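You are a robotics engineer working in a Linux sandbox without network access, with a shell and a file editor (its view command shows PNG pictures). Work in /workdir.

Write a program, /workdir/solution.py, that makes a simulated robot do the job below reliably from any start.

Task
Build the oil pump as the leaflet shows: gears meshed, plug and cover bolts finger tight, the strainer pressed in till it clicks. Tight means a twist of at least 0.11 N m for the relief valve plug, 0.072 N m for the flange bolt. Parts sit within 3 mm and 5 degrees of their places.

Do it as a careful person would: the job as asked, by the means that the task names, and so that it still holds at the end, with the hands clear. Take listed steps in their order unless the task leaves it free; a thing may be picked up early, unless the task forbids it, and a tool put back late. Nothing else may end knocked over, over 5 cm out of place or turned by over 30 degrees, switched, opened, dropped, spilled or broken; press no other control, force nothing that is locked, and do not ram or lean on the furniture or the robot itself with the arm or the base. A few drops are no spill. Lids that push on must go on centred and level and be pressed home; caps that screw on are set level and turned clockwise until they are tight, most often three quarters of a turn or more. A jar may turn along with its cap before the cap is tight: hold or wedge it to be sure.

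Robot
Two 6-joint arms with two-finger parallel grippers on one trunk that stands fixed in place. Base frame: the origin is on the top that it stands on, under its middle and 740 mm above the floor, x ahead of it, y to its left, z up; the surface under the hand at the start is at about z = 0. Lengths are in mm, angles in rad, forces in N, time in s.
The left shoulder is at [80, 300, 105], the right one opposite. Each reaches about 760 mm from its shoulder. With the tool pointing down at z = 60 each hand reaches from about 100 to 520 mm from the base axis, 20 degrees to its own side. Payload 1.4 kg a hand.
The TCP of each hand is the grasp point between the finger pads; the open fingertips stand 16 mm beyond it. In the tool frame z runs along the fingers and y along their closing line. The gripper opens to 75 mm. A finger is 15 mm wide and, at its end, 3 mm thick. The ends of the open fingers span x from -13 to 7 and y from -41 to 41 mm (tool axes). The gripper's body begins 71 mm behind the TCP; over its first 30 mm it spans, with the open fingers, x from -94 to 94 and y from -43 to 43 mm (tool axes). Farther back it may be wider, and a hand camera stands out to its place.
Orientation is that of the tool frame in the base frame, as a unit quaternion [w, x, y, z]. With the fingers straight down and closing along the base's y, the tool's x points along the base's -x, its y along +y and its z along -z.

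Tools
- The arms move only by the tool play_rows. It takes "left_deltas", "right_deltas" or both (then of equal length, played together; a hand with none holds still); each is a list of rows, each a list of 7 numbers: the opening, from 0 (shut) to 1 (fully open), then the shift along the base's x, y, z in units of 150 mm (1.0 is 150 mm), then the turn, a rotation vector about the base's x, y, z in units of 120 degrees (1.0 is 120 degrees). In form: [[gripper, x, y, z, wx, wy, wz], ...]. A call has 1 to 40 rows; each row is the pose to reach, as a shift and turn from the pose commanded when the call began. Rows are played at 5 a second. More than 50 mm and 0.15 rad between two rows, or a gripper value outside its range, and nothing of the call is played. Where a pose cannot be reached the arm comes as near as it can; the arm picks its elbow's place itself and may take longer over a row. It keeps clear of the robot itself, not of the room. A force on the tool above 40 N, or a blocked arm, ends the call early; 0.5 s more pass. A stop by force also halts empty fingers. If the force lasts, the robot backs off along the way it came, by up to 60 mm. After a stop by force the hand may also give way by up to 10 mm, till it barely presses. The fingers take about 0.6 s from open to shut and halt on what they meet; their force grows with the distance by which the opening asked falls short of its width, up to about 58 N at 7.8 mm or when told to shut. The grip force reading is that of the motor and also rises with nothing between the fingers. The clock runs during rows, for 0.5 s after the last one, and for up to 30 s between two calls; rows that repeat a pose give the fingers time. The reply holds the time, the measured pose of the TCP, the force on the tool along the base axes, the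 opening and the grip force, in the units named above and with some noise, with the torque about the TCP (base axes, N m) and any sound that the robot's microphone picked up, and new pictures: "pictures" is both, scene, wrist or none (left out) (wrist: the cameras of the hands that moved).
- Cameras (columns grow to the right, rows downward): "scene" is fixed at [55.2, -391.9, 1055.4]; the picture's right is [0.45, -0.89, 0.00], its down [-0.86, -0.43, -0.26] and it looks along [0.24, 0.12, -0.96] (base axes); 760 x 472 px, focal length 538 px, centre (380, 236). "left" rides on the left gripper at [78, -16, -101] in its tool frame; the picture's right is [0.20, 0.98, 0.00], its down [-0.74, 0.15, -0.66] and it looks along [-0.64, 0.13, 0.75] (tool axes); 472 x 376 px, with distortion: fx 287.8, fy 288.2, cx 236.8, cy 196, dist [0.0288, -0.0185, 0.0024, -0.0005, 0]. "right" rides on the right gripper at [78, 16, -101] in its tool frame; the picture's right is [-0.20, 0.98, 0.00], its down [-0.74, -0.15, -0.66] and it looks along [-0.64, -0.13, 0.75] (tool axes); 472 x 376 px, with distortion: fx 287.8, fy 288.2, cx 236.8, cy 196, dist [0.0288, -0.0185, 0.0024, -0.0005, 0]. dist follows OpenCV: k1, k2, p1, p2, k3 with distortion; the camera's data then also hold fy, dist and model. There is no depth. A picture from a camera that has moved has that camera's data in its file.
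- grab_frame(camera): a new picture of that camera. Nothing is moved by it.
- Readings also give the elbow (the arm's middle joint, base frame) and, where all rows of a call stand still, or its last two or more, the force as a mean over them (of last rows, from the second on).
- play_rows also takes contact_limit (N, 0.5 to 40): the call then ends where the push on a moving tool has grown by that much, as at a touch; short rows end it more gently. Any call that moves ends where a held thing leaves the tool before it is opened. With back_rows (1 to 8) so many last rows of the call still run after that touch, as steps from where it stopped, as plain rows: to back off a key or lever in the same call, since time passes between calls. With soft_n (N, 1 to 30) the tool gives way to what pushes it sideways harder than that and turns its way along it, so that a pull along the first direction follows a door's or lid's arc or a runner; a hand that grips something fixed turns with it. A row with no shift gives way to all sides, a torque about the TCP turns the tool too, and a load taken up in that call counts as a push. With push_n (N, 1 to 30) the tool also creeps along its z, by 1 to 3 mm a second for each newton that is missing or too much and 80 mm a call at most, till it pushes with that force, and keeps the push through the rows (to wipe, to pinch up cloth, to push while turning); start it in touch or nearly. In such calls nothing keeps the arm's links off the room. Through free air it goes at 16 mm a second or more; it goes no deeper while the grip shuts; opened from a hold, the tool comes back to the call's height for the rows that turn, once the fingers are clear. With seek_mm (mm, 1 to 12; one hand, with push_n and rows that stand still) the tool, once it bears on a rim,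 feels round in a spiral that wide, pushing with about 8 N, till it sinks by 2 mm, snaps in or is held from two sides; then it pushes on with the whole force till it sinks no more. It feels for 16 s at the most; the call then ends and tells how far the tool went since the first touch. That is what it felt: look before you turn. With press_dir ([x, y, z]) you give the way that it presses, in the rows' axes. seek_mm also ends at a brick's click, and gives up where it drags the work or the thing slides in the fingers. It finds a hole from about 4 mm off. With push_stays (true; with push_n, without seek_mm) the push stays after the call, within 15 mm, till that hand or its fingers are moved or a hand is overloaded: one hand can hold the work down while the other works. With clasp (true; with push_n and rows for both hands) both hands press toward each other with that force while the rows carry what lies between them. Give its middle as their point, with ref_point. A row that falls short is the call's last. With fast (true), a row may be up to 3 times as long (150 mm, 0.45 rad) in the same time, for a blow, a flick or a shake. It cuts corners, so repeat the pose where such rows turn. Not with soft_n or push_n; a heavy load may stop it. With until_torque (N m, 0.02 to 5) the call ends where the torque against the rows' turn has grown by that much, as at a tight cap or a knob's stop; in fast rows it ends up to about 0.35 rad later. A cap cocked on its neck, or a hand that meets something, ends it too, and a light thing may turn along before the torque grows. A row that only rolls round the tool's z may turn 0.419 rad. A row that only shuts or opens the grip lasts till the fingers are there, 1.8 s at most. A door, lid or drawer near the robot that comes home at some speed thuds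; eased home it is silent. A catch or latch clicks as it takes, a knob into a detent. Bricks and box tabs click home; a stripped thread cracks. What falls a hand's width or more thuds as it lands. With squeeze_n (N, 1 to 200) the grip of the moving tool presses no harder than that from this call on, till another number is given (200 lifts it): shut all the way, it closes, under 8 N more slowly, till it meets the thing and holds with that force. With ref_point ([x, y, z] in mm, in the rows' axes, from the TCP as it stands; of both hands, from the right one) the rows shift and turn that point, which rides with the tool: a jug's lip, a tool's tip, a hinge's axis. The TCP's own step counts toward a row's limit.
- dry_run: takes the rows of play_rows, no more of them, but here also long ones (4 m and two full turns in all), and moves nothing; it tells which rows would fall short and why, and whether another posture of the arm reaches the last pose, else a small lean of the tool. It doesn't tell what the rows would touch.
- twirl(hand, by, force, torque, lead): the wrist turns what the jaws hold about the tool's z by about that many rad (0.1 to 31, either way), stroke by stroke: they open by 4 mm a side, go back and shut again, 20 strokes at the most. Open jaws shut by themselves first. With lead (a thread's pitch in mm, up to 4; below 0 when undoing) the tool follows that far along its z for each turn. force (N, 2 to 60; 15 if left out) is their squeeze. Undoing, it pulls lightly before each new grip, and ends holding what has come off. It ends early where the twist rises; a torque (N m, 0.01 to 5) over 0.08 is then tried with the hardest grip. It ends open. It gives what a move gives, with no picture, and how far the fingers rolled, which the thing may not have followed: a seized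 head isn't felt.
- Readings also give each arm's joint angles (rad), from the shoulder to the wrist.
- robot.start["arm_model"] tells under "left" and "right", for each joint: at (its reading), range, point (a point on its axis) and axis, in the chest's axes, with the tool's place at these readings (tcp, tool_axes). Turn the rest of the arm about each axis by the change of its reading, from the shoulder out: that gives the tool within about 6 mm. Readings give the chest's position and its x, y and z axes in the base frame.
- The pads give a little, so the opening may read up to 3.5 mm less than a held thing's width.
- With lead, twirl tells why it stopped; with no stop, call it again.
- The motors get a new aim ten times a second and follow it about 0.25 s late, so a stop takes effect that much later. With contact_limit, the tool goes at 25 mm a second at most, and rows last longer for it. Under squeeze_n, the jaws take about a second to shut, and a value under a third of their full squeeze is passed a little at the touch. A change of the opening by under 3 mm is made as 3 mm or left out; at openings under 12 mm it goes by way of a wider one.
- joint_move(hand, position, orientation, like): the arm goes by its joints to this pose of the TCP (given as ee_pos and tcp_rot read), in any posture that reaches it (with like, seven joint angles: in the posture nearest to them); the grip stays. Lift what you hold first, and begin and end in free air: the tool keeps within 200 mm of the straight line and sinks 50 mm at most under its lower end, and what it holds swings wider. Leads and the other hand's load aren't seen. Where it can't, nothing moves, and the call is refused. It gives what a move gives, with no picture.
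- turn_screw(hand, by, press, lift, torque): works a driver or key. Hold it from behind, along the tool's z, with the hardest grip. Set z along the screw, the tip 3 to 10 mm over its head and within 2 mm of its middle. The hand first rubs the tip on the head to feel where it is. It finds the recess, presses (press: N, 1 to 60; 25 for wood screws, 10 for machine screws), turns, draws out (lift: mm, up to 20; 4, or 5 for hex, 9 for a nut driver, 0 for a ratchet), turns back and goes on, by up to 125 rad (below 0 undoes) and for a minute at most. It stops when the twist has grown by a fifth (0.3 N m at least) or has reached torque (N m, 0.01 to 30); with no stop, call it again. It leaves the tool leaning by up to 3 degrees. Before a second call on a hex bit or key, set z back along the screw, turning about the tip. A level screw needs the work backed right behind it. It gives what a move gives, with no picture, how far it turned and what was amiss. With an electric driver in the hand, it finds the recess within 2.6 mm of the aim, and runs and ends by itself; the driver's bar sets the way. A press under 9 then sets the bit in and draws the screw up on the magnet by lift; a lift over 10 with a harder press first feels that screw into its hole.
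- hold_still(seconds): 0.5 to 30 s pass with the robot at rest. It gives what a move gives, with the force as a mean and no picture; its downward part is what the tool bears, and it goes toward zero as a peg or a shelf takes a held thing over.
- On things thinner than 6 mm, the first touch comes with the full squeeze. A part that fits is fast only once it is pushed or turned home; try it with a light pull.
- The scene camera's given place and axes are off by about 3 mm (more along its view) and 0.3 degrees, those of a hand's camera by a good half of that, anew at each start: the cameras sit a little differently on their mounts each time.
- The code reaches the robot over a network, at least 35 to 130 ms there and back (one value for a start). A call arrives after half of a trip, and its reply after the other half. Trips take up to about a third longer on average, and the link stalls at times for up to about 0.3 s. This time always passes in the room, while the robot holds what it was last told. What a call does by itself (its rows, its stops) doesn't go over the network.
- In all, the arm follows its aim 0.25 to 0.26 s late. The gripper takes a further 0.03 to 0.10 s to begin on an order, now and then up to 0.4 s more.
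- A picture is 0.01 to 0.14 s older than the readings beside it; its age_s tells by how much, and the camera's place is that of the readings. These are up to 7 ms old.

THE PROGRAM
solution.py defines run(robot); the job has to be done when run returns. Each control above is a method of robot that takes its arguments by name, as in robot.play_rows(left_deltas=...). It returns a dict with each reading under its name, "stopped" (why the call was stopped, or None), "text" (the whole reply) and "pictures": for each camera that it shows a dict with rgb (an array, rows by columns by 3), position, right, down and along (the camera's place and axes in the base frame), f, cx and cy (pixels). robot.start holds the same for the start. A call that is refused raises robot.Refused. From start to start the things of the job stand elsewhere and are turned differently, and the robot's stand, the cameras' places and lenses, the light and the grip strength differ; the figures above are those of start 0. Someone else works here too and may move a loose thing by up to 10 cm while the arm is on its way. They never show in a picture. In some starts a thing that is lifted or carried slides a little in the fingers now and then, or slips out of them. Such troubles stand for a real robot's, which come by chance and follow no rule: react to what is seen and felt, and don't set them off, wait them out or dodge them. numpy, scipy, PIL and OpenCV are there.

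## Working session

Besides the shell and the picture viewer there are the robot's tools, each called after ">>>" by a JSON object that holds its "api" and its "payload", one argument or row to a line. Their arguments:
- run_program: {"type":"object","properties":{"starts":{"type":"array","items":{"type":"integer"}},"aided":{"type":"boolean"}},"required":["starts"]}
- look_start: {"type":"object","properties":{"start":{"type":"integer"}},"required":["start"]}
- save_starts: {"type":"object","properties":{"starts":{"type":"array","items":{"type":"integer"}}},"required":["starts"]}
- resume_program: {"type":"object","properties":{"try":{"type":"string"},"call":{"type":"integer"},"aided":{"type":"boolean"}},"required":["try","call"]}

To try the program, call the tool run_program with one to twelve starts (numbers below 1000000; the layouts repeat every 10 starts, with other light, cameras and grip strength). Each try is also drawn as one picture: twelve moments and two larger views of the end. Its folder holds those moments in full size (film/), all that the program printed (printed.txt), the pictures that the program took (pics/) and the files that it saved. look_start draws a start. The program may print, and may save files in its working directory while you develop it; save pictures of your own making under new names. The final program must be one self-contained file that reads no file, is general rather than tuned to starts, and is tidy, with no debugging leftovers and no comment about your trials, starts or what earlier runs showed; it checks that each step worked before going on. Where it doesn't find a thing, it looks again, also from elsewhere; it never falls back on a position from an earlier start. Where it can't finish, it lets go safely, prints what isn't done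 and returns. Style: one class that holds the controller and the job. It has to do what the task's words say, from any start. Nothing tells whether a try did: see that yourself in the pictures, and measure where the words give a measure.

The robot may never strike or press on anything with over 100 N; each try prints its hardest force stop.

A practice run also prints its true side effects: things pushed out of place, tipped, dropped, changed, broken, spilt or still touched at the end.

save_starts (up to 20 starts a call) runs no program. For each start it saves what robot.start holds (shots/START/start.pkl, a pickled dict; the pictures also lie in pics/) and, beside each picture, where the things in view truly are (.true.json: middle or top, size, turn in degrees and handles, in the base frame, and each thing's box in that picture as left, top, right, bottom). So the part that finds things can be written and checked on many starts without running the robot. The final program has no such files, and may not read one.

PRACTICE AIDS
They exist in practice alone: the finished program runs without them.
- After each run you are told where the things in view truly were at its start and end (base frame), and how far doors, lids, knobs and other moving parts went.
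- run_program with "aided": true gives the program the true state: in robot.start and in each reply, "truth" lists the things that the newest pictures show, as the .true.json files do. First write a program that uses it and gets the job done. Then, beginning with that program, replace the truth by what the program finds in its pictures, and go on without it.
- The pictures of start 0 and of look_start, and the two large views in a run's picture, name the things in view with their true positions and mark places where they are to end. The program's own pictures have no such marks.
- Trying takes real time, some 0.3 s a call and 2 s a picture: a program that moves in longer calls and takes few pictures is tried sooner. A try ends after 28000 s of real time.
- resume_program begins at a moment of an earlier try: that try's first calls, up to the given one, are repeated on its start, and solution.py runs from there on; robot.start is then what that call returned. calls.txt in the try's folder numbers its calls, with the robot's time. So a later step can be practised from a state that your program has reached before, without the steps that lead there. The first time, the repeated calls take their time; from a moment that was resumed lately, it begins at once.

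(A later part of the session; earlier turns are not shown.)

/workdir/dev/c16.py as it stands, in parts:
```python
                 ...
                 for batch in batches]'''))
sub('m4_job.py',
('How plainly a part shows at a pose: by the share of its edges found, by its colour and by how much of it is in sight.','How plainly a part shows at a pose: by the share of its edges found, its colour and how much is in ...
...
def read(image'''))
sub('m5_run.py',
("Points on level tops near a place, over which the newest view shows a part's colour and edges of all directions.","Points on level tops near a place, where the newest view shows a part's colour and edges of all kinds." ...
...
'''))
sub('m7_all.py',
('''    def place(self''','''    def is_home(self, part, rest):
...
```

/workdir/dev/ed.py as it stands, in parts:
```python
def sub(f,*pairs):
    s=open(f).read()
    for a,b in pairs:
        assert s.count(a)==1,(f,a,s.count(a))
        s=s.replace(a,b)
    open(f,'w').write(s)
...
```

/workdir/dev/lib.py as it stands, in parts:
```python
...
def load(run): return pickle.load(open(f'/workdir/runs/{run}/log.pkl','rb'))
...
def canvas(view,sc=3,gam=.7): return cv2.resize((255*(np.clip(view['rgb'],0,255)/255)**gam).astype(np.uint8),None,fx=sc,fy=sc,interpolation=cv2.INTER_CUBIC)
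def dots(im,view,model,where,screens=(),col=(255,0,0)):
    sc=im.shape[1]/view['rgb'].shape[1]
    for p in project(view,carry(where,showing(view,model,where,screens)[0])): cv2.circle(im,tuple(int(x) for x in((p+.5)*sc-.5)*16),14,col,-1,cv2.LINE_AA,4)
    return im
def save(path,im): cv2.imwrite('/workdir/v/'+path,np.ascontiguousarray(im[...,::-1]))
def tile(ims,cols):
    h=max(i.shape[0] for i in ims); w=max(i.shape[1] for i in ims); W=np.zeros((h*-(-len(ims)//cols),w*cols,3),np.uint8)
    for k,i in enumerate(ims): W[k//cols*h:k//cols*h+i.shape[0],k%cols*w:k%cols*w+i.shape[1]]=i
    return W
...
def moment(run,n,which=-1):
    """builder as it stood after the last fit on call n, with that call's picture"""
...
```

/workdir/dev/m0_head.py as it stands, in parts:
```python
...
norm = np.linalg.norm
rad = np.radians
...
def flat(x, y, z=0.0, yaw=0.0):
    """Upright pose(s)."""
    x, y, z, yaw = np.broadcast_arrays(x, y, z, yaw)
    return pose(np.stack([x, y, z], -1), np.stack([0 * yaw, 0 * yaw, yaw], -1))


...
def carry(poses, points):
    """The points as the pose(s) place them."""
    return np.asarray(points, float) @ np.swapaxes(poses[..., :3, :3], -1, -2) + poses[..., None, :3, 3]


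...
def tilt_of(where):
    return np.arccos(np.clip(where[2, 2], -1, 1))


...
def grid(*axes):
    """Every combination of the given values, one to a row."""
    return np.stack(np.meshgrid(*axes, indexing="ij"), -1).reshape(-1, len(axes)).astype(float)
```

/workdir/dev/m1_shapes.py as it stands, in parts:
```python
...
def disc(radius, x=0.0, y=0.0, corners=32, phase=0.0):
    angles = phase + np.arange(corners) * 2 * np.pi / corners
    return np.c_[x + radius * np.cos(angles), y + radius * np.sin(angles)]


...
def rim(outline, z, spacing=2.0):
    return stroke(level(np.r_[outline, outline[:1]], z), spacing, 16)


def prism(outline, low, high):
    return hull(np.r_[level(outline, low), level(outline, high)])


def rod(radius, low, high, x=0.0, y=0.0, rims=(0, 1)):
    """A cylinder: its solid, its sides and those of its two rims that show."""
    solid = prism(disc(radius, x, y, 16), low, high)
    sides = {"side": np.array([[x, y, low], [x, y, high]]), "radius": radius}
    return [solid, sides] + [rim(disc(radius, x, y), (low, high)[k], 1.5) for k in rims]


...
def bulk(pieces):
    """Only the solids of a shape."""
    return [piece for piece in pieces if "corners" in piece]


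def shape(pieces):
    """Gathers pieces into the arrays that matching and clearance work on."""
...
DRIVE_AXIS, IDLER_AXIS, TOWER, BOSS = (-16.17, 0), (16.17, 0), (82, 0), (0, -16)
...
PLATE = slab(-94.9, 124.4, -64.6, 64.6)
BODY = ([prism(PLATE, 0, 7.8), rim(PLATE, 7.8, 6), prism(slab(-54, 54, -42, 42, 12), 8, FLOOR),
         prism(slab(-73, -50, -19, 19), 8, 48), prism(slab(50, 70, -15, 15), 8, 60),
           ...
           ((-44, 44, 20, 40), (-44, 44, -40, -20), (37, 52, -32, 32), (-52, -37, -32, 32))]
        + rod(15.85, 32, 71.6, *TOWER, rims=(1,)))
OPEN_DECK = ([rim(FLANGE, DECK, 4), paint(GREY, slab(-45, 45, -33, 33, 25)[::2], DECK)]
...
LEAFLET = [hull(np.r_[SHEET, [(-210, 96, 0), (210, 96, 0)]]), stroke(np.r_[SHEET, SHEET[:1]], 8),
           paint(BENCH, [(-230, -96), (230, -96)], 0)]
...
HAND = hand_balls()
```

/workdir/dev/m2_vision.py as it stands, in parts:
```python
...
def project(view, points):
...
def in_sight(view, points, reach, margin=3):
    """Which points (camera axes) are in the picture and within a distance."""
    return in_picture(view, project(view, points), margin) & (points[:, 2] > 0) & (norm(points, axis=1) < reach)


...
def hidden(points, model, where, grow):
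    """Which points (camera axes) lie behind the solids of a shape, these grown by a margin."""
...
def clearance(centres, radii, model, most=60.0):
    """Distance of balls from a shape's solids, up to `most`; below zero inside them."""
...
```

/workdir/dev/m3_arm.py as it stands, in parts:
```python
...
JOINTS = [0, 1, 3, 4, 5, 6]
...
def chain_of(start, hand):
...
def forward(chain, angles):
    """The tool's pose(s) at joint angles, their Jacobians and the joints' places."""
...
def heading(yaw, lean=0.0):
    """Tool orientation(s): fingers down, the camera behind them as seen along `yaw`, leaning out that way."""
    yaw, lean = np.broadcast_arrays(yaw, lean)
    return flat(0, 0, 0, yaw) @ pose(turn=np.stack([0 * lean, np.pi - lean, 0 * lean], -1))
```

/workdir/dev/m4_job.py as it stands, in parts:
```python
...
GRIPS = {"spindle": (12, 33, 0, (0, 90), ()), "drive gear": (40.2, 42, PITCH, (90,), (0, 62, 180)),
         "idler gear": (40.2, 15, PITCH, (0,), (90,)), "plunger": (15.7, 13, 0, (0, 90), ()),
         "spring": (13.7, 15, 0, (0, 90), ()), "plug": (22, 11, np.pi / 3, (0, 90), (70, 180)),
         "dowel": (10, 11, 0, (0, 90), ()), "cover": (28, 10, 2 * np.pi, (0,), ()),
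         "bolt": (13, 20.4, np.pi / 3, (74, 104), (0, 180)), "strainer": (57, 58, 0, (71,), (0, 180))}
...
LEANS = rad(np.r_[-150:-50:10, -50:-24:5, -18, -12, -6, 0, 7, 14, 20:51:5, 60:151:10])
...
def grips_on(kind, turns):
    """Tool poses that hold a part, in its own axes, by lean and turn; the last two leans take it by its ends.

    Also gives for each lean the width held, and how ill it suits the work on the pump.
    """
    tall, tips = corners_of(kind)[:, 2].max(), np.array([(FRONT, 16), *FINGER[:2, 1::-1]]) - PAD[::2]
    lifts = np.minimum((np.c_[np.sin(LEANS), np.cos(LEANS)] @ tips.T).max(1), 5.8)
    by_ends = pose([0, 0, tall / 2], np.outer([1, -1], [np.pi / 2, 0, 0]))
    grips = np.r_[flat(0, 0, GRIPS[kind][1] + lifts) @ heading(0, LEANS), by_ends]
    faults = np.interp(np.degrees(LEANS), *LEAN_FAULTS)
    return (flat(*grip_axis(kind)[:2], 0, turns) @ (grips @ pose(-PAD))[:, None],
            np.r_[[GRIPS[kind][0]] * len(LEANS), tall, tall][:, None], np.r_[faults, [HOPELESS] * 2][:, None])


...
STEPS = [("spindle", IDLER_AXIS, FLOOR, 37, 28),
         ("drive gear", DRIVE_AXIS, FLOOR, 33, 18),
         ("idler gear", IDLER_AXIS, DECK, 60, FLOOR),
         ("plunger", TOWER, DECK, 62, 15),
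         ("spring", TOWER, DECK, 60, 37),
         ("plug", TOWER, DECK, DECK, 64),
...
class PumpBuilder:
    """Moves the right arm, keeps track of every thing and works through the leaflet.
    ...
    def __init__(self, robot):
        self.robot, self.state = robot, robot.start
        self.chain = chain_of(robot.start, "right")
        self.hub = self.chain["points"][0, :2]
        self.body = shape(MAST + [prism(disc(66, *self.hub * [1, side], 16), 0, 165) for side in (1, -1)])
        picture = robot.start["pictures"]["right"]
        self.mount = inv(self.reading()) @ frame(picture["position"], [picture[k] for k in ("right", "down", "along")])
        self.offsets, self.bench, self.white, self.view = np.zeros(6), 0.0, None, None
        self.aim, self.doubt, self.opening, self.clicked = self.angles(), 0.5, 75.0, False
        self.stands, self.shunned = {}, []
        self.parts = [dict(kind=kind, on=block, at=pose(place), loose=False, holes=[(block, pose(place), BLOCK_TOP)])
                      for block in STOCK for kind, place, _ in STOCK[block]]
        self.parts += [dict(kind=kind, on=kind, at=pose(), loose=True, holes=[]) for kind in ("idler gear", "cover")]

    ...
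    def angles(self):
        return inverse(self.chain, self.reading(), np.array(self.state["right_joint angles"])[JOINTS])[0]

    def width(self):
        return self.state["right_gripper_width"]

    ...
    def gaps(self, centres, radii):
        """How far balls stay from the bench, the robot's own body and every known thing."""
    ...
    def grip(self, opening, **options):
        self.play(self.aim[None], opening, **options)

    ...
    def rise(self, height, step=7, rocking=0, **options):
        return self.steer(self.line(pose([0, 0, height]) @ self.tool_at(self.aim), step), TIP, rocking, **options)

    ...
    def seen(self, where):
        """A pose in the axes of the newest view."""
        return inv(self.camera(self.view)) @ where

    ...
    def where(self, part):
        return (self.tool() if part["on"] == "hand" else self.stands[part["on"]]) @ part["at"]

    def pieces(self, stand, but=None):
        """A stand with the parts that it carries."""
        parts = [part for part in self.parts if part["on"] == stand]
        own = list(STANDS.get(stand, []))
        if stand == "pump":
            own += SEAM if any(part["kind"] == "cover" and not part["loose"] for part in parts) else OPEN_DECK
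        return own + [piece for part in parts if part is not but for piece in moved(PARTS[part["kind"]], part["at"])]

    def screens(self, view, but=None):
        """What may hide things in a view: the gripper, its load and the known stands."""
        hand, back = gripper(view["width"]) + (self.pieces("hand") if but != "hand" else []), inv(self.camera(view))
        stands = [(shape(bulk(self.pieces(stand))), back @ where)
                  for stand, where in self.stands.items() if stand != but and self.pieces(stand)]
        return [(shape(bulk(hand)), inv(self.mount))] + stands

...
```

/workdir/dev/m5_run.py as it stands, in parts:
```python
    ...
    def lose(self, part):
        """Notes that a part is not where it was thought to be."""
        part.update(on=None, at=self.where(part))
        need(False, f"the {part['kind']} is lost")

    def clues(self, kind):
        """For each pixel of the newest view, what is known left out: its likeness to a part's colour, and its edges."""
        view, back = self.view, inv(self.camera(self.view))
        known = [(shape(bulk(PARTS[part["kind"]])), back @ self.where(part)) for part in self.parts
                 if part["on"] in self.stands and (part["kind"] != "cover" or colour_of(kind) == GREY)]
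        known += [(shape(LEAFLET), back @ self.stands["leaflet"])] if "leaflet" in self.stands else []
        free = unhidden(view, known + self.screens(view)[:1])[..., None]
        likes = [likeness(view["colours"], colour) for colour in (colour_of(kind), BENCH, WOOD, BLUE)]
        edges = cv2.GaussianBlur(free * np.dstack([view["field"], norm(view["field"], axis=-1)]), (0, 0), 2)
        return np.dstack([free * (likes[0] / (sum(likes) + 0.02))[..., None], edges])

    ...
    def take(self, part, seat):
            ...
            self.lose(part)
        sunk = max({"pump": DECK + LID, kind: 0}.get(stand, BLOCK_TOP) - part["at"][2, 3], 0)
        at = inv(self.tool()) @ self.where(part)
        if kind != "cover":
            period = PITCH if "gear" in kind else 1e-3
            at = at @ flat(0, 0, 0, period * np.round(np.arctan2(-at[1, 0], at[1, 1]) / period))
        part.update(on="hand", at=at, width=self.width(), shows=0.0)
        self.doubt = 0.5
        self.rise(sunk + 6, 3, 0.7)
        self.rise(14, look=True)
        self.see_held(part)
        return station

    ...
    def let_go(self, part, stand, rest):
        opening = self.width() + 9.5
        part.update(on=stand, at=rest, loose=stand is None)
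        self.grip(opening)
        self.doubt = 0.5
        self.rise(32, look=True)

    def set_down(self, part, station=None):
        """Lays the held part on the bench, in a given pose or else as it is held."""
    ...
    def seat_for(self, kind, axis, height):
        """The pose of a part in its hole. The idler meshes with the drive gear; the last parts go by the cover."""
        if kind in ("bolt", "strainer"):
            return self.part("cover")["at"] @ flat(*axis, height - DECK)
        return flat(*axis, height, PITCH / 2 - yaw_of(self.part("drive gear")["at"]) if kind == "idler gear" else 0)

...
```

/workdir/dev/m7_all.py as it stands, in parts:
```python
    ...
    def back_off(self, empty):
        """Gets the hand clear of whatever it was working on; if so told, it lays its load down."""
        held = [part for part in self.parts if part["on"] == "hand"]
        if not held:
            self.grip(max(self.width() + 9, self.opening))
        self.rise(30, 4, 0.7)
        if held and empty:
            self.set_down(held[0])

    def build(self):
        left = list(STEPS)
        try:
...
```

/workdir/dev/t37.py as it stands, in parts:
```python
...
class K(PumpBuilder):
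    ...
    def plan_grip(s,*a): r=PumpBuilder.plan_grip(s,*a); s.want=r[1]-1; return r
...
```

View /workdir/v/a.png

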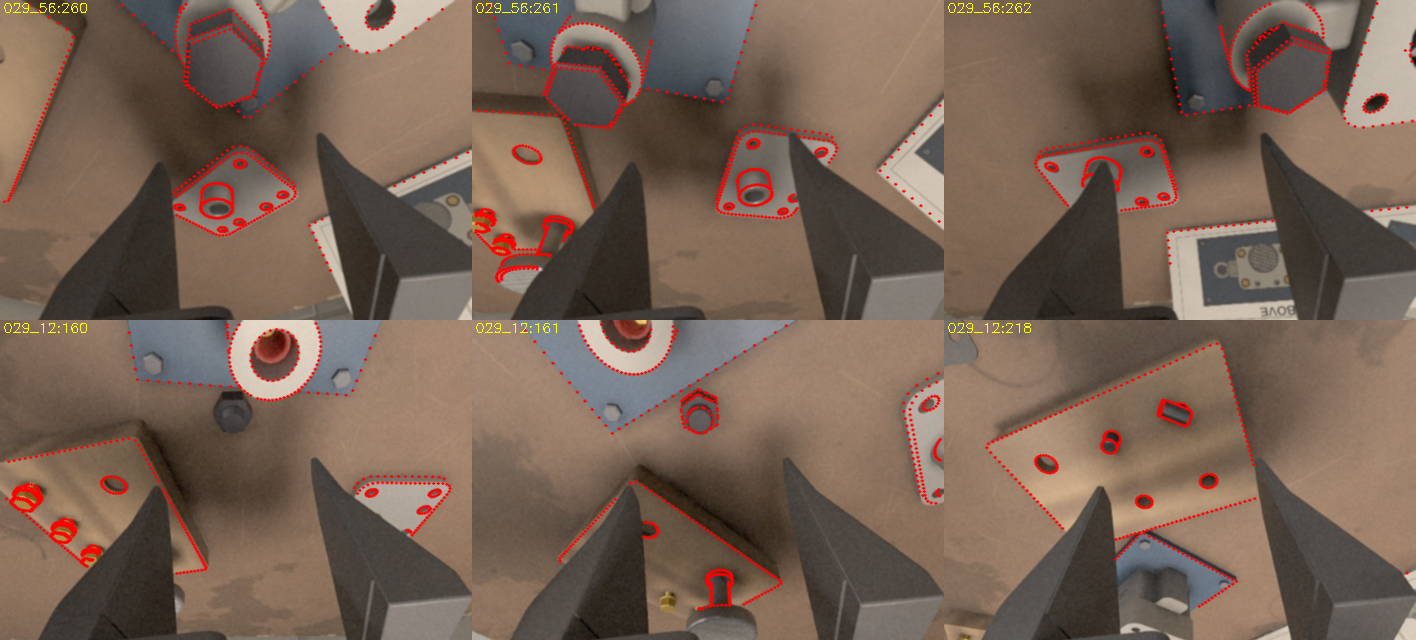

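```bash
cd /workdir/dev; cat lib.py; cat > t39.py <<'E'
from lib import *
import pickle
for r,n in (('029_start14',66),('029_start14',76),('029_start12',219),('029_start12',164),('029_start56',190),('029_start12',153)):
    j=moment(r,n-1); st,log=pickle.load(open(f'/workdir/runs/{r}/log.pkl','rb'))
    for k in (n-1,n):
        j.state=log[k-1][2]; a=j.angles(); T,_,J=forward(j.chain,a+j.offsets)
        w=j.width(); pts=carry(T,HAND[:,:3])+w*HAND[:,4:]*T[:3,1]
        g=clearance(pts,HAND[:,3],j.body); g2=j.gaps(pts,HAND[:,3])
        print(r,k,'tcp',T[:3,3],'z',T[:3,2].round(2),'x',T[:3,0].round(2),'body',g.min().round(1),HAND[g.argmin(),:3],pts[g.argmin()],'all',g2.min().round(1),HAND[g2.argmin(),:3],'ang',np.degrees(a),'F',j.state['right_force'])
E
python3 t39.py; sed -n 1,60p m1_shapes.py | grep -n "def " 
```

```text
import pickle,os
_d=os.path.dirname(os.path.abspath(__file__))
import glob
exec(compile(''.join(open(f).read() for f in sorted(glob.glob(_d+'/m[0-9]_*.py'))),'/workdir/solution.py','exec'))
np.set_printoptions(suppress=True,linewidth=200,precision=2)
MOUNT = frame([78, 16.4, -101.5], [[-0.2028, 0.9792, 0], [-0.7389, -0.153, -0.6562], [-0.6425, -0.133, 0.7546]])
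def load(run): return pickle.load(open(f'/workdir/runs/{run}/log.pkl','rb'))
def campose(p): return frame(p['position'],[p['right'],p['down'],p['along']])
def canvas(view,sc=3,gam=.7): return cv2.resize((255*(np.clip(view['rgb'],0,255)/255)**gam).astype(np.uint8),None,fx=sc,fy=sc,interpolation=cv2.INTER_CUBIC)
def dots(im,view,model,where,screens=(),col=(255,0,0)):
    sc=im.shape[1]/view['rgb'].shape[1]
    for p in project(view,carry(where,showing(view,model,where,screens)[0])): cv2.circle(im,tuple(int(x) for x in((p+.5)*sc-.5)*16),14,col,-1,cv2.LINE_AA,4)
    return im
def save(path,im): cv2.imwrite('/workdir/v/'+path,np.ascontiguousarray(im[...,::-1]))
def tile(ims,cols):
    h=max(i.shape[0] for i in ims); w=max(i.shape[1] for i in ims); W=np.zeros((h*-(-len(ims)//cols),w*cols,3),np.uint8)
    for k,i in enumerate(ims): W[k//cols*h:k//cols*h+i.shape[0],k%cols*w:k%cols*w+i.shape[1]]=i
    return W
def angles_of(ch,r):
    return inverse(ch,campose(r['pictures']['right'])@inv(MOUNT),np.array(r['right_joint angles'])[JOINTS])[0]
OFF0=rad([0,-.5,1.1,-.6,-1.55,-4.6]); M0=MOUNT.copy(); M0[:3,3]=[81.8,17.5,-102.5]
def views_of(run,off=OFF0,M=M0):
    st,log=load(run); ch=chain_of(st,'right'); V={}
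    for n,tag,k,r,c in log:
        if r.get('pictures') and 'right' in r['pictures'] and 'right_ee_pos' in r:
            v=develop(r['pictures']['right']); v['q']=angles_of(ch,r); v['camera']=pose([0,0,2])@forward(ch,v['q']+off)[0]@M
            v['screens']=[(shape(bulk(gripper(r['right_gripper_width']))),inv(M))]; V[tag]=v
    return st,V
class R: pass
def replay(run):
    st,log=load(run); r=R(); r.start=st; j=PumpBuilder(r); V=[]; T={}
    for n,k,rep in log:
        j.state=rep
        if rep.get('pictures'): j.take_in(rep['pictures']['right']); V.append(j.view)
        for t in rep.get('truth',[]): T[t['name'].replace('wide ','').replace('pump ','')]=t
    return j,V,T
def xyy(P): return np.r_[P[:3,3],np.degrees(yaw_of(P)),np.degrees(tilt_of(P))].round(1)
def overlay(j,v,sc=2):
    im=canvas(v,sc)
    for s,W in dict(j.stands,hand=None).items():
        if j.pieces(s): dots(im,v,shape(j.pieces(s)),inv(j.mount) if s=='hand' else inv(j.camera(v))@W,j.screens(v,s),(0,255,0) if s=='hand' else (255,0,0))
    return im

def rgb_of(p): return p['rgb'] if p['rgb'].ndim==3 else cv2.imdecode(p['rgb'],1)
_C={}
def moment(run,n,which=-1):
    """builder as it stood after the last fit on call n, with that call's picture"""
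    if run not in _C: _C.clear(); _C[run]=load(run)+(pickle.load(open(f'/workdir/runs/{run}/fits.pkl','rb')),)
    st,log,fits=_C[run]
    while not (log[n-1][2].get('pictures') or {}).get('right'): n-=1
    F=[f for f in fits if f[0]==n] or [f for f in fits if f[0]<=n][-1:]
    import copy
    j=PumpBuilder.__new__(PumpBuilder); j.__dict__.update(copy.deepcopy(F[which][2])); j.stands.pop('hand',0); [p.setdefault('loose',p['on']==p['kind']) for p in j.parts]; j.state=log[n-1][2]; p=dict(j.state['pictures']['right']); p['rgb']=rgb_of(p); j.take_in(p); return j
029_start14 65 tcp [ 123.69 -135.69   82.43] z [ 0.65  0.44 -0.62] x [-0.29 -0.61 -0.74] body 2.4 [  78.   16. -102.] [  23.21 -217.21   83.58] all 2.4 [  78.   16. -102.] ang [105.19 -42.09 148.64  50.06 138.21  37.65] F [1.0, -0.9, 1.4]
029_start14 66 tcp [ 122.67 -137.05   67.37] z [ 0.65  0.44 -0.62] x [-0.29 -0.61 -0.74] body 1.2 [  78.   16. -102.] [  22.58 -219.05   68.87] all 1.2 [  78.   16. -102.] ang [105.72 -41.74 151.86  47.05 138.26  38.04] F [-1.1, 1.5, 4.7]
029_start14 75 tcp [ 122.   -136.97   78.57] z [ 0.68  0.42 -0.6 ] x [-0.26 -0.63 -0.73] body 2.5 [  78.   16. -102.] [  21.33 -218.28   77.93] all 2.5 [  78.   16. -102.] ang [107.9  -39.09 148.72  51.36 140.73  40.87] F [-1.5, -1.5, -1.3]
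029_start14 76 tcp [ 122.94 -136.99   68.93] z [ 0.67  0.42 -0.61] x [-0.27 -0.63 -0.73] body 1.7 [  78.   16. -102.] [  22.47 -218.53   69.25] all 1.7 [  78.   16. -102.] ang [107.06 -39.09 150.83  48.44 140.05  39.63] F [-2.1, 1.1, 2.5]
029_start12 218 tcp [130.61 -80.25 102.79] z [ 0.01 -0.   -1.  ] x [-1.   -0.08 -0.01] body 30.1 [  78.   16. -102.] [ 50.73 -70.8  204.15] all 30.1 [  78.   16. -102.] ang [ 63.13  -4.45 113.46  68.14  90.94  60.11] F [-3.4, -3.7, -2.7]
029_start12 219 tcp [ 95.69 -94.39  65.31] z [ 0.37  0.67 -0.64] x [-0.31 -0.56 -0.77] body 20.4 [  78.   16. -102.] [  19.37 -198.72   71.25] all 15.8 [ 6.8  0.  16. ] ang [ 96.14 -50.31 156.91  26.65 116.85  26.08] F [2.9, -2.1, 5.6]
029_start12 163 tcp [ 439.67 -260.51   37.33] z [ 0.71  0.25 -0.66] x [-0.61 -0.25 -0.75] body 60.0 [-2.  0. 16.] [ 446.16 -239.87   27.79] all 1.9 [  0.  35. -84.] ang [  1.86   0.85 135.83  -6.67  77.59 -11.87] F [0.0, -0.2, 0.7]
029_start12 164 tcp [ 438.34 -259.86   23.6 ] z [ 0.71  0.27 -0.65] x [-0.6  -0.24 -0.76] body 60.0 [-2.  0. 16.] [ 444.58 -238.88   14.64] all 0.1 [ 6.8  0.  16. ] ang [  0.99   2.74 138.16 -11.24  75.32 -11.93] F [-1.1, -3.8, 9.1]
029_start56 189 tcp [291.55 -60.36  66.6 ] z [ 0.63 -0.41 -0.66] x [-0.55  0.36 -0.75] body 60.0 [-2.  0. 16.] [323.07 -36.03  57.62] all 21.8 [-6.71 -2.6  13.  ] ang [ 62.64  16.53 104.46  65.71 139.27  96.92] F [-2.5, -3.9, -1.1]
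029_start56 190 tcp [321.63 -90.44  67.72] z [ 0.68  0.05 -0.73] x [ 0.38 -0.88  0.3 ] body 60.0 [-2.  0. 16.] [325.   -93.16  48.8 ] all 0.7 [-2.  2. 16.] ang [ 61.29   0.68 133.16  20.17 125.92 -68.34] F [-1.1, -2.2, -1.5]
029_start12 152 tcp [ 441.74 -258.79   41.57] z [ 0.61  0.23 -0.76] x [-0.71 -0.26 -0.65] body 60.0 [-2.  0. 16.] [ 447.17 -238.87   30.8 ] all 5.1 [ -8.88  16.21 -32.  ] ang [  2.71   4.34 126.17   7.3   79.08 -11.53] F [1.9, 0.2, 1.2]
029_start12 153 tcp [ 437.85 -257.76   21.71] z [ 0.6   0.24 -0.76] x [-0.72 -0.26 -0.65] body 60.0 [-2.  0. 16.] [ 442.96 -237.66   11.1 ] all -1.4 [-15.69  23.22 -48.  ] ang [  2.47   6.42 128.62   3.69  78.09 -11.57] F [-14.7, -4.7, 23.0]
9:def disc(radius, x=0.0, y=0.0, corners=32, phase=0.0):
14:def slab(x0, x1, y0, y1, corner=0.0):
22:def hull(corners):
27:def stroke(path, spacing, least=1):
40:def level(outline, z):
44:def rim(outline, z, spacing=2.0):
48:def prism(outline, low, high):
52:def rod(radius, low, high, x=0.0, y=0.0, rims=(0, 1)):
59:def nut(flats, low, high, bevel):
```

```bash
cd /workdir/runs; for d in 025_* 027_* 029_*; do [ -f $d/notes.txt ] && awk -v d=$d '/\] grip /{g=$0; n=split($0,a," "); h=a[n-1]+0; c=a[n-2]+0; pend=(h>28||c>75); next} pend && /(TROUBLE|=====|DROPPED)/{ $0=substr($0,1,50); print d, g, "->", $0; pend=0}' $d/notes.txt; done | sed -E 's/\|[0-9]+\]/]/g; s/_start/_/' | cut -c1-130
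```

```text
025_12 [118] grip idler gear 0.00 0 0 403.99 400.00 False -> [118] TROUBLE the idler gear is out of reach
025_12 [133] grip idler gear 0.00 0 0 404.00 400.00 False -> [133] TROUBLE the idler gear is out of reach
025_12 [176] grip plunger 0.00 0 11 35.67 29.99 False -> [182] TROUBLE the fingers did not shut on the 
025_12 [185] grip plunger 0.00 0 21 36.08 30.08 False -> [192] TROUBLE the fingers did not shut on the 
025_12 [344] grip plug 70.00 0 19 79.73 44.90 90.00 -> [346] TROUBLE the plug has moved
025_12 [349] grip plug 80.00 0 20 75.37 40.78 110.00 -> [351] TROUBLE the plug has moved
025_12 [374] grip plug -50.00 0 6 210.01 180.65 90.00 -> [384] TROUBLE the hand rests on something
025_13 [259] grip strainer 40.00 0 2 343.26 333.21 False -> [261] TROUBLE the strainer has moved
025_14 [101] grip idler gear 50.00 0 0 222.45 208.94 6.00 -> [111] DROPPED 5 [200.4  20.1   6.6]
025_15 [157] grip bolt 60.00 0 2 62.18 32.56 74.00 -> [167] TROUBLE the fingers did not shut on the 
025_21 [306] grip bolt -140.00 0 22 177.76 131.00 110.00 -> [310] TROUBLE the hand met something
025_21 [313] grip bolt -140.00 0 18 207.12 160.00 110.00 -> [317] TROUBLE the hand rests on something
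025_21 [325] grip bolt -140.00 0 18 206.72 159.36 110.00 -> [328] TROUBLE the hand rests on something
025_21 [331] grip bolt 150.00 0 8 156.39 113.69 104.00 -> [334] TROUBLE the hand rests on something
025_21 [337] grip bolt -140.00 0 22 224.34 176.95 110.00 -> [339] TROUBLE the bolt has moved
025_24 [50] grip spindle -6.00 0 18 59.66 52.02 False -> [52] TROUBLE the hand rests on something
025_24 [121] grip drive gear 515.66 0 2 117.00 24.07 90.00 -> [124] TROUBLE the drive gear has moved
025_24 [149] grip drive gear 90.00 0 7 245.23 132.83 90.00 -> [151] TROUBLE the hand rests on something
027_14 [63] grip drive gear 0.00 0 0 400.77 400.00 False -> [63] TROUBLE the drive gear is out of reach
027_14 [66] grip drive gear 0.00 0 0 400.77 400.00 False -> [66] TROUBLE the drive gear is out of reach
027_14 [69] grip drive gear 0.00 0 0 400.77 400.00 False -> [69] TROUBLE the drive gear is out of reach
027_14 [72] grip drive gear 0.00 0 0 400.78 400.00 False -> [72] TROUBLE the drive gear is out of reach
027_14 [75] grip drive gear 0.00 0 0 400.78 400.00 False -> [75] TROUBLE the drive gear is out of reach
027_14 [78] grip drive gear 0.00 0 0 400.78 400.00 False -> [78] TROUBLE the drive gear is out of reach
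027_18 [242] grip drive gear 515.66 0 7 97.69 14.18 90.00 -> [246] TROUBLE the drive gear is lost
027_21 [215] grip bolt 0.00 0 0 402.30 400.00 False -> [215] TROUBLE the bolt is out of reach
027_21 [223] grip bolt 0.00 0 0 402.32 400.00 False -> [223] TROUBLE the bolt is out of reach
027_21 [346] grip bolt 0.00 0 0 403.29 400.00 False -> [346] TROUBLE the bolt is out of reach
027_24 [121] grip idler gear -40.00 1 5 288.83 270.99 0.00 -> [127] TROUBLE the hand rests on something
027_24 [160] grip idler gear -40.00 1 2 360.61 342.52 6.00 -> [175] TROUBLE the idler gear is lost
027_26 [89] grip drive gear -45.00 0 3 81.23 16.91 False -> [90] TROUBLE the hand met something
029_12 [149] grip plug -140.00 0 22 127.54 81.22 110.00 -> [153] TROUBLE the hand rests on something
029_12 [161] grip plug -130.00 0 10 145.66 113.55 110.00 -> [164] TROUBLE the hand met something
029_12 [169] grip plug -140.00 0 22 152.33 105.99 110.00 -> [173] TROUBLE the hand rests on something
029_12 [178] grip plug -140.00 0 22 169.05 122.69 110.00 -> [181] TROUBLE the hand rests on something
029_12 [186] grip plug -140.00 0 20 176.47 130.07 110.00 -> [189] TROUBLE the hand rests on something
029_12 [197] grip plug -140.00 0 16 171.01 124.47 110.00 -> [200] TROUBLE the hand rests on something
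029_14 [73] grip drive gear -40.00 0 3 80.29 24.63 False -> [76] TROUBLE the hand met something
029_14 [83] grip drive gear -40.00 0 3 94.80 39.15 False -> [86] TROUBLE the hand met something
029_14 [93] grip drive gear -40.00 0 3 110.77 55.12 False -> [96] TROUBLE the hand met something
029_14 [103] grip drive gear -40.00 0 3 125.07 69.41 False -> [106] TROUBLE the hand met something
029_14 [113] grip drive gear -40.00 0 3 140.25 84.60 False -> [116] TROUBLE the hand met something
029_56 [189] grip dowel 70.00 0 10 397.17 359.83 90.00 -> [190] TROUBLE the hand met something
029_56 [220] grip dowel 0.00 0 0 402.45 400.00 False -> [220] TROUBLE the dowel is out of reach
029_56 [241] grip dowel 515.66 0 11 347.12 312.93 90.00 -> [249] TROUBLE the dowel is lost
029_56 [263] grip dowel -6.00 0 4 64.61 57.97 False -> [280] TROUBLE the hand met something
029_61 [71] grip bolt -140.00 0 0 162.19 117.05 110.00 -> [75] TROUBLE the hand rests on something
029_61 [80] grip bolt -140.00 0 1 163.05 117.91 110.00 -> [86] TROUBLE the hand rests on something
029_63 [159] grip bolt -80.00 0 20 107.72 79.75 74.00 -> [168] TROUBLE the bolt is lost
```

```bash
cd /workdir/dev; cat > t40.py <<'E'
from lib import *
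import pickle
ims=[]
for r,ns in (('029_start56',(261,262,263,236,237)),('029_start12',(158,159,160,161))):
  for n in ns:
    j=moment(r,n); v=j.view; base=j.seen(j.stands['pump'])
    for x,y in ((114.4,54.6),(114.4,-54.6),(-84.9,54.6),(-84.9,-54.6)):
        P=carry(base,[(x,y,10)]); 
        if not in_sight(v,P,300,25)[0] or any(hidden(P,m,w,3)[0] for m,w in j.screens(v,'pump')) or hidden(carry(base,[(x,y,14)]),shape(bulk(j.pieces('pump'))),base,0)[0]: continue
        c=project(v,P)[0]; sc=6; im=canvas(v,sc)
        dots(im,v,shape([rim(disc(6.5,x,y),7.8,2.5),rim(disc(5.5,x,y),12,2.5)]),base)
        a,b=(c*sc).astype(int); ims.append(np.ascontiguousarray(im[max(b-110,0):b+110,max(a-110,0):a+110]))
save('a.png',tile(ims[:12],6))
E
python3 t40.py
```

```text
(no output)
```

View /workdir/v/a.png

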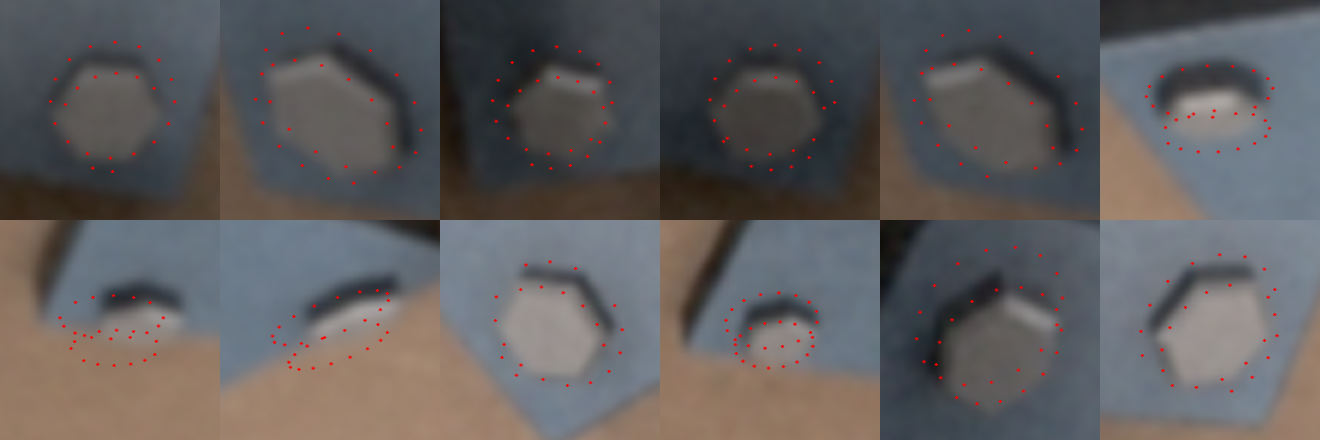

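```bash
cd /workdir/dev; mkdir -p old/ctx8; cp m[0-9]_*.py old/ctx8/; cat > c17.py <<'E'
from ed import *
sub('m1_shapes.py',
("BODY = ([prism(PLATE, 0, 7.8)", "PLATE_SCREWS = [prism(disc(6.5, *at, 8), 0, 11.5) for at in grid((-84.9, 114.4), (-54.6, 54.6))]\nBODY = ([prism(PLATE, 0, 7.8)"),
("        + rod(15.85, 32, 71.6, *TOWER, rims=(1,)))", "        + rod(15.85, 32, 71.6, *TOWER, rims=(1,)) + PLATE_SCREWS)"))
sub('m4_job.py',
("""    lifts = np.minimum((np.c_[np.sin(LEANS), np.cos(LEANS)] @ tips.T).max(1), 5.8)
""", """    downs = np.c_[np.sin(LEANS), np.cos(LEANS)] @ tips.T
    ceilings = np.where(abs(LEANS) > rad(115), tall - 0.8 + downs.min(1), np.inf)
    heights = np.minimum(GRIPS[kind][1] + np.minimum(downs.max(1), 5.8), ceilings)
"""),
("flat(0, 0, GRIPS[kind][1] + lifts) @ heading(0, LEANS)", "flat(0, 0, heights) @ heading(0, LEANS)"),
("disc(66, *self.hub", "disc(74, *self.hub"))
sub('m5_run.py',
("""        known += [(shape(LEAFLET), back @ self.stands["leaflet"])] if "leaflet" in self.stands else []
""", """        known += [(shape(pieces), back @ self.stands[stand])
                  for stand, pieces in (("leaflet", LEAFLET), ("pump", PLATE_SCREWS)) if stand in self.stands]
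"""),
("""        self.rise(sunk + 6, 3, 0.7)
        self.rise(14, look=True)
""", """        if not self.rise(sunk + 6, 3, 0.7) and self.state["stopped"]:
            self.lose(part)
        self.rise(14, look=True)
"""))
sub('m7_all.py',
("""        if not held:
            self.grip(max(self.width() + 9, self.opening))
        self.rise(30, 4, 0.7)
        if held and empty:
            self.set_down(held[0])
""", """        if not held:
            self.grip(max(self.width() + 9, self.opening))
        self.rise(30, 4, 0.7)
        if held and self.state["stopped"]:
            self.let_go(held[0], None, self.where(held[0]))
        elif held and empty:
            self.set_down(held[0])
"""))
E
python3 c17.py; cat t30.py t32.py; cat t37.py | head -60
```

```text
from lib import *
import sys,time
for i in sys.argv[1:]:
    e,stand,at,n=pickle.load(open(f'/tmp/pin{i}.pkl','rb')); kind=e['kind']
    j=moment(e['run'],n); N=[]; j.note=lambda *w:N.append(w); j.shunned=[]
    j.stands.pop(kind,0)
    part=next((p for p in j.parts if p['kind']==kind and (p['on'] in (None,kind))),None) or next(p for p in j.parts if p['kind']==kind and p['on'] in j.stands and norm(j.where(p)[:2,3]-e['c'][:2])<25)
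    part.update(on=stand,at=at,loose=True); j.see(stand,8)
    st=next(s for s in STEPS if s[0]==kind); t0=time.time()
    try: j.plan_grip(part,j.seat_for(kind,st[1],st[3])); r=''
    except RuntimeError as x: r='HOPELESS'
    w=N[-1]
    print(i,e['run'][1:3],e['run'][9:],kind,stand,carry(at,[middle_of(kind)])[0].round(),f'tilt {np.degrees(tilt_of(at)):.0f} | lean {w[2]:.0f} cost {w[5]:.0f} here {w[6]:.0f} station {w[7]}',r,f'{time.time()-t0:.0f}s')
# replay any_pose on pin episodes:  t32.py RUN idx...
from lib import *
import sys, time
from multiprocessing import Pool
D=pickle.load(open(f'/tmp/pins{sys.argv[1]}.pkl','rb'))
def looks_of(e):
    L=[]; kind,stand=e['kind'],e['stand']
    for n in e['ns']:
        j=moment(e['run'],n); j.note=lambda *w:0
        for p in j.parts:
            if p['kind']==kind and p['loose']: p['on']=None
        j.stands.pop(kind,0)
        l=j.look_of(kind,stand) if hasattr(j,'look_of') else None
        if l is None:
            base=inv(j.camera(j.view))@j.stands[stand]; v=blanked(j.view,shape(j.pieces(stand)),base,j.screens(j.view,stand))
            l=(dict(v,tint=j.clues(kind)[...,:1]),base,j.screens(v))
        if all(norm(inv(l[1])[:3,3]-inv(o[1])[:3,3])>15 for o in L): L.append(l)
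    return L,j
def show(i,e,L,at):
    kind=e['kind']; ims=[]; M=shape(PARTS[kind]); H=int(size_of(kind)*1.8+16)
    for (v,b,s),n in zip(L,e['ns']):
        sc=200/(2*H); im=dots(canvas(v,sc,.55),v,M,b@at,s,(0,255,0)); x,y=(np.clip(project(v,carry(b@at,[middle_of(kind)]))[0],H,[471-H,375-H])*sc).astype(int)
        im=np.ascontiguousarray(im[max(y-100,0):y+100,max(x-100,0):x+100]); cv2.putText(im,f'{i}:{n}',(3,12),0,.45,(255,255,0)); ims.append(im)
    return tile(ims+[ims[0]*0]*(3-len(ims)),3)
def job(a):
    e=D[int(a)]; L,j=looks_of(e); kind=e['kind']; t0=time.time()
    score,at=any_pose(kind,L,e['c'],shape(j.pieces(e['stand'])))
    mid=carry(at,[middle_of(kind)])[0]; pickle.dump((e,at),open(f'/tmp/p{sys.argv[1]}_{a}.pkl','wb'))
    err=(mid-e['tc']).round().astype(int) if e['tc'] is not None else '-'
    return f"{a} {kind[:6]} {score:.2f} (was {e['score']}) tilt {np.degrees(tilt_of(at)):.0f}/{e['tilt']} err {err} {time.time()-t0:.0f}s",show(a,e,L,at)
if __name__=='__main__':
    with Pool(2) as P: R=P.map(job,sys.argv[2:],1)
    print('\n'.join(r[0] for r in R)); save('a.png',tile([r[1] for r in R],3))
# kinematic dry run of the whole job on random layouts
from lib import *
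import sys, copy, time
from multiprocessing import Pool
st,log=load('028_start44')
class K(PumpBuilder):
    def note(s,*w):
        if w[0]=='grip' and (w[5]>70): s.out.append(f'{w[1]}:lean{w[2]:.0f} cost{w[5]:.0f}'+(' station' if w[7] is not False else ''))
    def angles(s): return s.aim if hasattr(s,'aim') else PumpBuilder.angles(s)
    def width(s): return s.w
    def bears(s): return False
    def play(s,path,opening=None,look=False,**k):
        s.opening=s.opening if opening is None else float(np.clip(opening,0,75)); s.w=s.opening if s.opening else s.want
        if s.moving:
            r=s.room(path,s.w); ends=min(r[0],r[-1],0)
            if r.min()<ends-3.5 or (r[-1]<-3): s.out.append(f'{s.kind}:room{r.min():.0f}@{r.argmin()}/{len(r)}{s.tool_at(path[r.argmin()])[:3,3].round()}')
        d=difference(forward(s.chain,path)[0],forward(s.chain,np.r_[[s.aim],path[:-1]])[0])
        if norm(d[:,:3],axis=1).max()>50 or norm(d[:,3:],axis=1).max()>.15: s.out.append(f'{s.kind}:step{norm(d[:,:3],axis=1).max():.0f},{norm(d[:,3:],axis=1).max():.2f}')
        s.aim=path[-1]; s.state=dict(s.state,stopped=None); s.clicked=True
        if look: s.view={'angles':s.aim}
        return True
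    def travel(s,goal,*a,**k):
        m=s.solve(goal)[1]
        if m>12: s.out.append(f'{s.kind}:miss{m:.0f}')
        s.moving=True; PumpBuilder.travel(s,goal,*a,**k); s.moving=False
    def see(s,*a): return True
    def see_source(s,p): return True
    def see_held(s,p): pass
    def in_hole(s,p): return True
    def see_cover(s): pass
    def hunt(s,p,h): 
        k=p['kind']; s.stands[k]=flat(*p['at'][:2,3]); p.update(on=k,at=inv(s.stands[k])@p['at'],loose=True)
    def tighten(s,p,home):
        s.travel(pose([0,0,18])@s.round_head(p,0),1.16*GRIPS[p['kind']][0]+9); p['at']=p['at']@pose([0,0,-8]); s.rise(32)
    def plan_grip(s,*a): r=PumpBuilder.plan_grip(s,*a); s.want=r[1]-1; return r
def job(seed):
    g=np.random.default_rng(seed); r=R(); r.start=st; r.Refused=KeyError; j=K(r); j.out=[]; j.w=75; j.moving=False; j.offsets=rad(g.normal(0,1,6)*[0,.7,1,1,2,3]); U=g.uniform
    j.stands={'pump':flat(364.3,-152,0,rad(-45))}; u=U(-95,95); j.stands['leaflet']=flat(556+u*.7+U(-12,12),72-u*.7+U(-12,12),0,rad(U(-50,-38)))
    for s_,f in (('parts block',lambda:(U(130,200),U(-175,60),0,rad(U(-85,-25)))),('bolt block',lambda:(U(430,625),U(-480,-360),0,rad(U(-55,-5)))),('cover',lambda:(U(530,690),U(-320,-120),0,rad(U(-70,-10)))),('idler gear',lambda:(U(170,440),U(-50,200),0,U(0,1)))):
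        while True:
            P=flat(*f()); pts=carry(P,level({'cover':FLANGE,'idler gear':disc(20)}.get(s_,np.r_[BLOCK_OUTLINE,grid([-40,0,40],[-58,58]),grid([-85,85],[-25,0,25])]),5))
            if j.gaps(pts+[0,0,30],0).min()>25 and min(clearance(carry(inv(w),pts),0,shape(bulk(j.pieces(k)))).min() for k,w in j.stands.items())>25: break
        j.stands[s_]=P
    lay=' '.join(f'{k[:2]}{xyy(v)[[0,1,3]].round().astype(int)}' for k,v in list(j.stands.items())[1:]); t0=time.time()
    for step in STEPS:
        j.kind=step[0]; j.shunned=[]; part=next(p for p in j.parts if p['kind']==step[0] and p['on']!='pump')
        try: j.attempt(part,*step[1:])
        except RuntimeError as e: j.out.append('FAIL '+str(e)); break
    return seed,lay,j.out,time.time()-t0
if __name__=='__main__':
    with Pool(2) as P: Rr=P.map(job,range(int(sys.argv[1]),int(sys.argv[2])),1)
    for s_,lay,out,t in Rr:
        if out: print(s_,lay,'\n    ','; '.join(out).replace('. ',' ')[:400])
    print(sum(not r[2] for r in Rr),'clean of',len(Rr),'%.0fs each'%np.mean([r[3] for r in Rr]))
```

```bash
cd /workdir/dev; cat > t41.py <<'E'
from lib import *
import sys,time
for a in sys.argv[1:]:
    r,n,kind=a.split(':'); kind=kind.replace('_',' ')
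    j=moment(r.replace('_','_start'),int(n)); N=[]; j.note=lambda *w:N.append(w); j.shunned=[]
    j.body=PumpBuilder(type('R',(),dict(start=load(r.replace('_','_start'))[0]))).body
    part=next(p for p in j.parts if p['kind']==kind and p['loose'] and p['on'])
    st=next(s for s in STEPS if s[0]==kind); t0=time.time()
    try: g=j.plan_grip(part,j.seat_for(kind,st[1],st[3]))[0]; r=(j.where(part)@g)[:3,2]
    except RuntimeError as x: r='HOPELESS'
    w=N[-1]
    print(a,j.where(part)[:3,3].round(),f'tilt {np.degrees(tilt_of(j.where(part))):.0f} | lean {w[2]:.0f} cost {w[5]:.0f} here {w[6]:.0f} station {w[7]}',r,f'{time.time()-t0:.0f}s')
E
python3 t41.py 029_12:149:plug 029_12:161:plug 029_12:218:dowel 029_14:62:drive_gear 029_61:71:bolt 029_61:80:bolt 029_63:159:bolt; python3 t37.py 0 16
```

```text
029_12:149:plug [ 448. -258.   19.] tilt 180 | lean -130 cost 71 here 40 station 109.99999999999999 [ 0.72  0.27 -0.64] 3s
029_12:161:plug [ 447. -257.   19.] tilt 178 | lean -130 cost 94 here 63 station 109.99999999999999 [ 0.71  0.25 -0.66] 3s
029_12:218:dowel [124. -73.  26.] tilt 83 | lean -30 cost 17 here 4 station 6.000000000000208 [ 0.45  0.67 -0.6 ] 3s
029_14:62:drive_gear [162. -99.  41.] tilt 89 | lean -50 cost 81 here 8 station False [ 0.59  0.31 -0.74] 0s
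029_61:71:bolt [ 445. -323.   25.] tilt 180 | lean -130 cost 40 here 1 station 110.0 [ 0.75 -0.14 -0.64] 1s
029_61:80:bolt [ 444. -323.   25.] tilt 180 | lean -130 cost 40 here 1 station 110.0 [ 0.77 -0.03 -0.64] 1s
029_63:159:bolt [ 565. -374.   34.] tilt 104 | lean -80 cost 108 here 80 station 74.0 [ 0.57 -0.08 -0.82] 1s
2 le[504 108 -42] pa[192   7 -66] bo[ 610 -424  -20] co[ 672 -184  -19] id[344  52  30] 
     bolt:lean45 cost138; bolt:room-5@13/14[ 648 -473   57.]
3 le[545  80 -49] pa[182  -5 -72] bo[ 592 -401  -21] co[ 661 -234  -24] id[407 -24  49] 
     bolt:lean50 cost83
5 le[533  73 -38] pa[198  36 -34] bo[ 506 -421  -21] co[ 671 -307  -29] id[256 150  29] 
     cover:room-3@11/12[ 657 -321   47.]
14 le[596  36 -43] pa[183  55 -39] bo[ 610 -439  -17] co[ 538 -274  -66] id[327 200  51] 
     bolt:lean45 cost139; bolt:room-5@13/14[ 650 -486   57.]
12 clean of 16 24s each
```

```bash
cd /workdir/dev; cat > t42.py <<'E'
from lib import *
import glob
for d in sorted(glob.glob('/workdir/runs/02[6789]_start*')):
    r=d.split('/')[-1]
    try: st,log=load(r)
    except Exception: continue
    ch=chain_of(st,'right'); hub=ch['points'][0,:2]
    A=np.array([np.array(x[2]['right_joint angles'])[JOINTS] for x in log if 'right_joint angles' in x[2]])
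    T,_,J=forward(ch,A); w=norm(J[:,4,:2]-hub,axis=1); k=A[:,2].argmax()
    bad=[(i+1,round(np.degrees(A[i,2])),round(w[i])) for i,x in enumerate(log) if "robot's body" in x[2].get('text','') and i<len(A)]
    if A[k,2]>rad(138) or bad: print(r[:3],r[9:],'max j3 %.0f j2 %.0f'%(np.degrees(A[k,2]),np.degrees(A[k,1])),'min wrist r %.0f'%w.min(),bad[:5])
print(np.degrees(ch['low']),np.degrees(ch['high']),ch['points'])
E
python3 t42.py
```

```text
026 31 max j3 137 j2 -9 min wrist r 162 [(93, 137, 218)]
026 34 max j3 142 j2 -8 min wrist r 99 [(128, 142, 202)]
026 35 max j3 142 j2 -24 min wrist r 204 []
026 51 max j3 138 j2 -16 min wrist r 161 []
026 55 max j3 142 j2 -24 min wrist r 204 []
027 12 max j3 152 j2 -28 min wrist r 196 []
027 16 max j3 160 j2 -23 min wrist r 205 []
027 17 max j3 162 j2 -29 min wrist r 192 []
027 18 max j3 163 j2 -37 min wrist r 132 [(137, 131, 201), (192, 98, 445)]
027 22 max j3 140 j2 -23 min wrist r 218 []
027 24 max j3 153 j2 -9 min wrist r 150 [(217, 126, 150)]
027 26 max j3 165 j2 -38 min wrist r 135 [(32, 144, 136), (86, 142, 183), (90, 143, 183), (92, 142, 184)]
027 28 max j3 160 j2 -27 min wrist r 195 []
028 41 max j3 140 j2 -21 min wrist r 206 []
028 44 max j3 140 j2 -20 min wrist r 209 []
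028 45 max j3 142 j2 -24 min wrist r 203 []
029 12 max j3 159 j2 -56 min wrist r 135 [(219, 157, 150), (227, 159, 135)]
029 14 max j3 152 j2 -42 min wrist r 160 [(66, 152, 160), (76, 151, 166), (86, 151, 167), (96, 151, 164), (106, 151, 166)]
029 18 max j3 162 j2 -32 min wrist r 183 []
029 24 max j3 140 j2 -21 min wrist r 210 []
029 54 max j3 140 j2 -20 min wrist r 210 []
029 56 max j3 153 j2 -47 min wrist r 143 []
029 59 max j3 146 j2 -30 min wrist r 214 []
029 60 max j3 158 j2 -25 min wrist r 201 []
029 62 max j3 160 j2 -29 min wrist r 196 []
[-146.28  -86.28   24.06  -86.28    3.72 -116.28] [171.28 116.28 173.28  86.28 176.28 116.28] [[  60.  -300.2   64.2]
 [  70.3 -317.3  105.1]
 [  73.3 -322.3  369.1]
 [ 203.4 -538.5  371.2]
 [ 223.5 -571.9  296.9]
 [ 202.7 -538.   261.9]]
```

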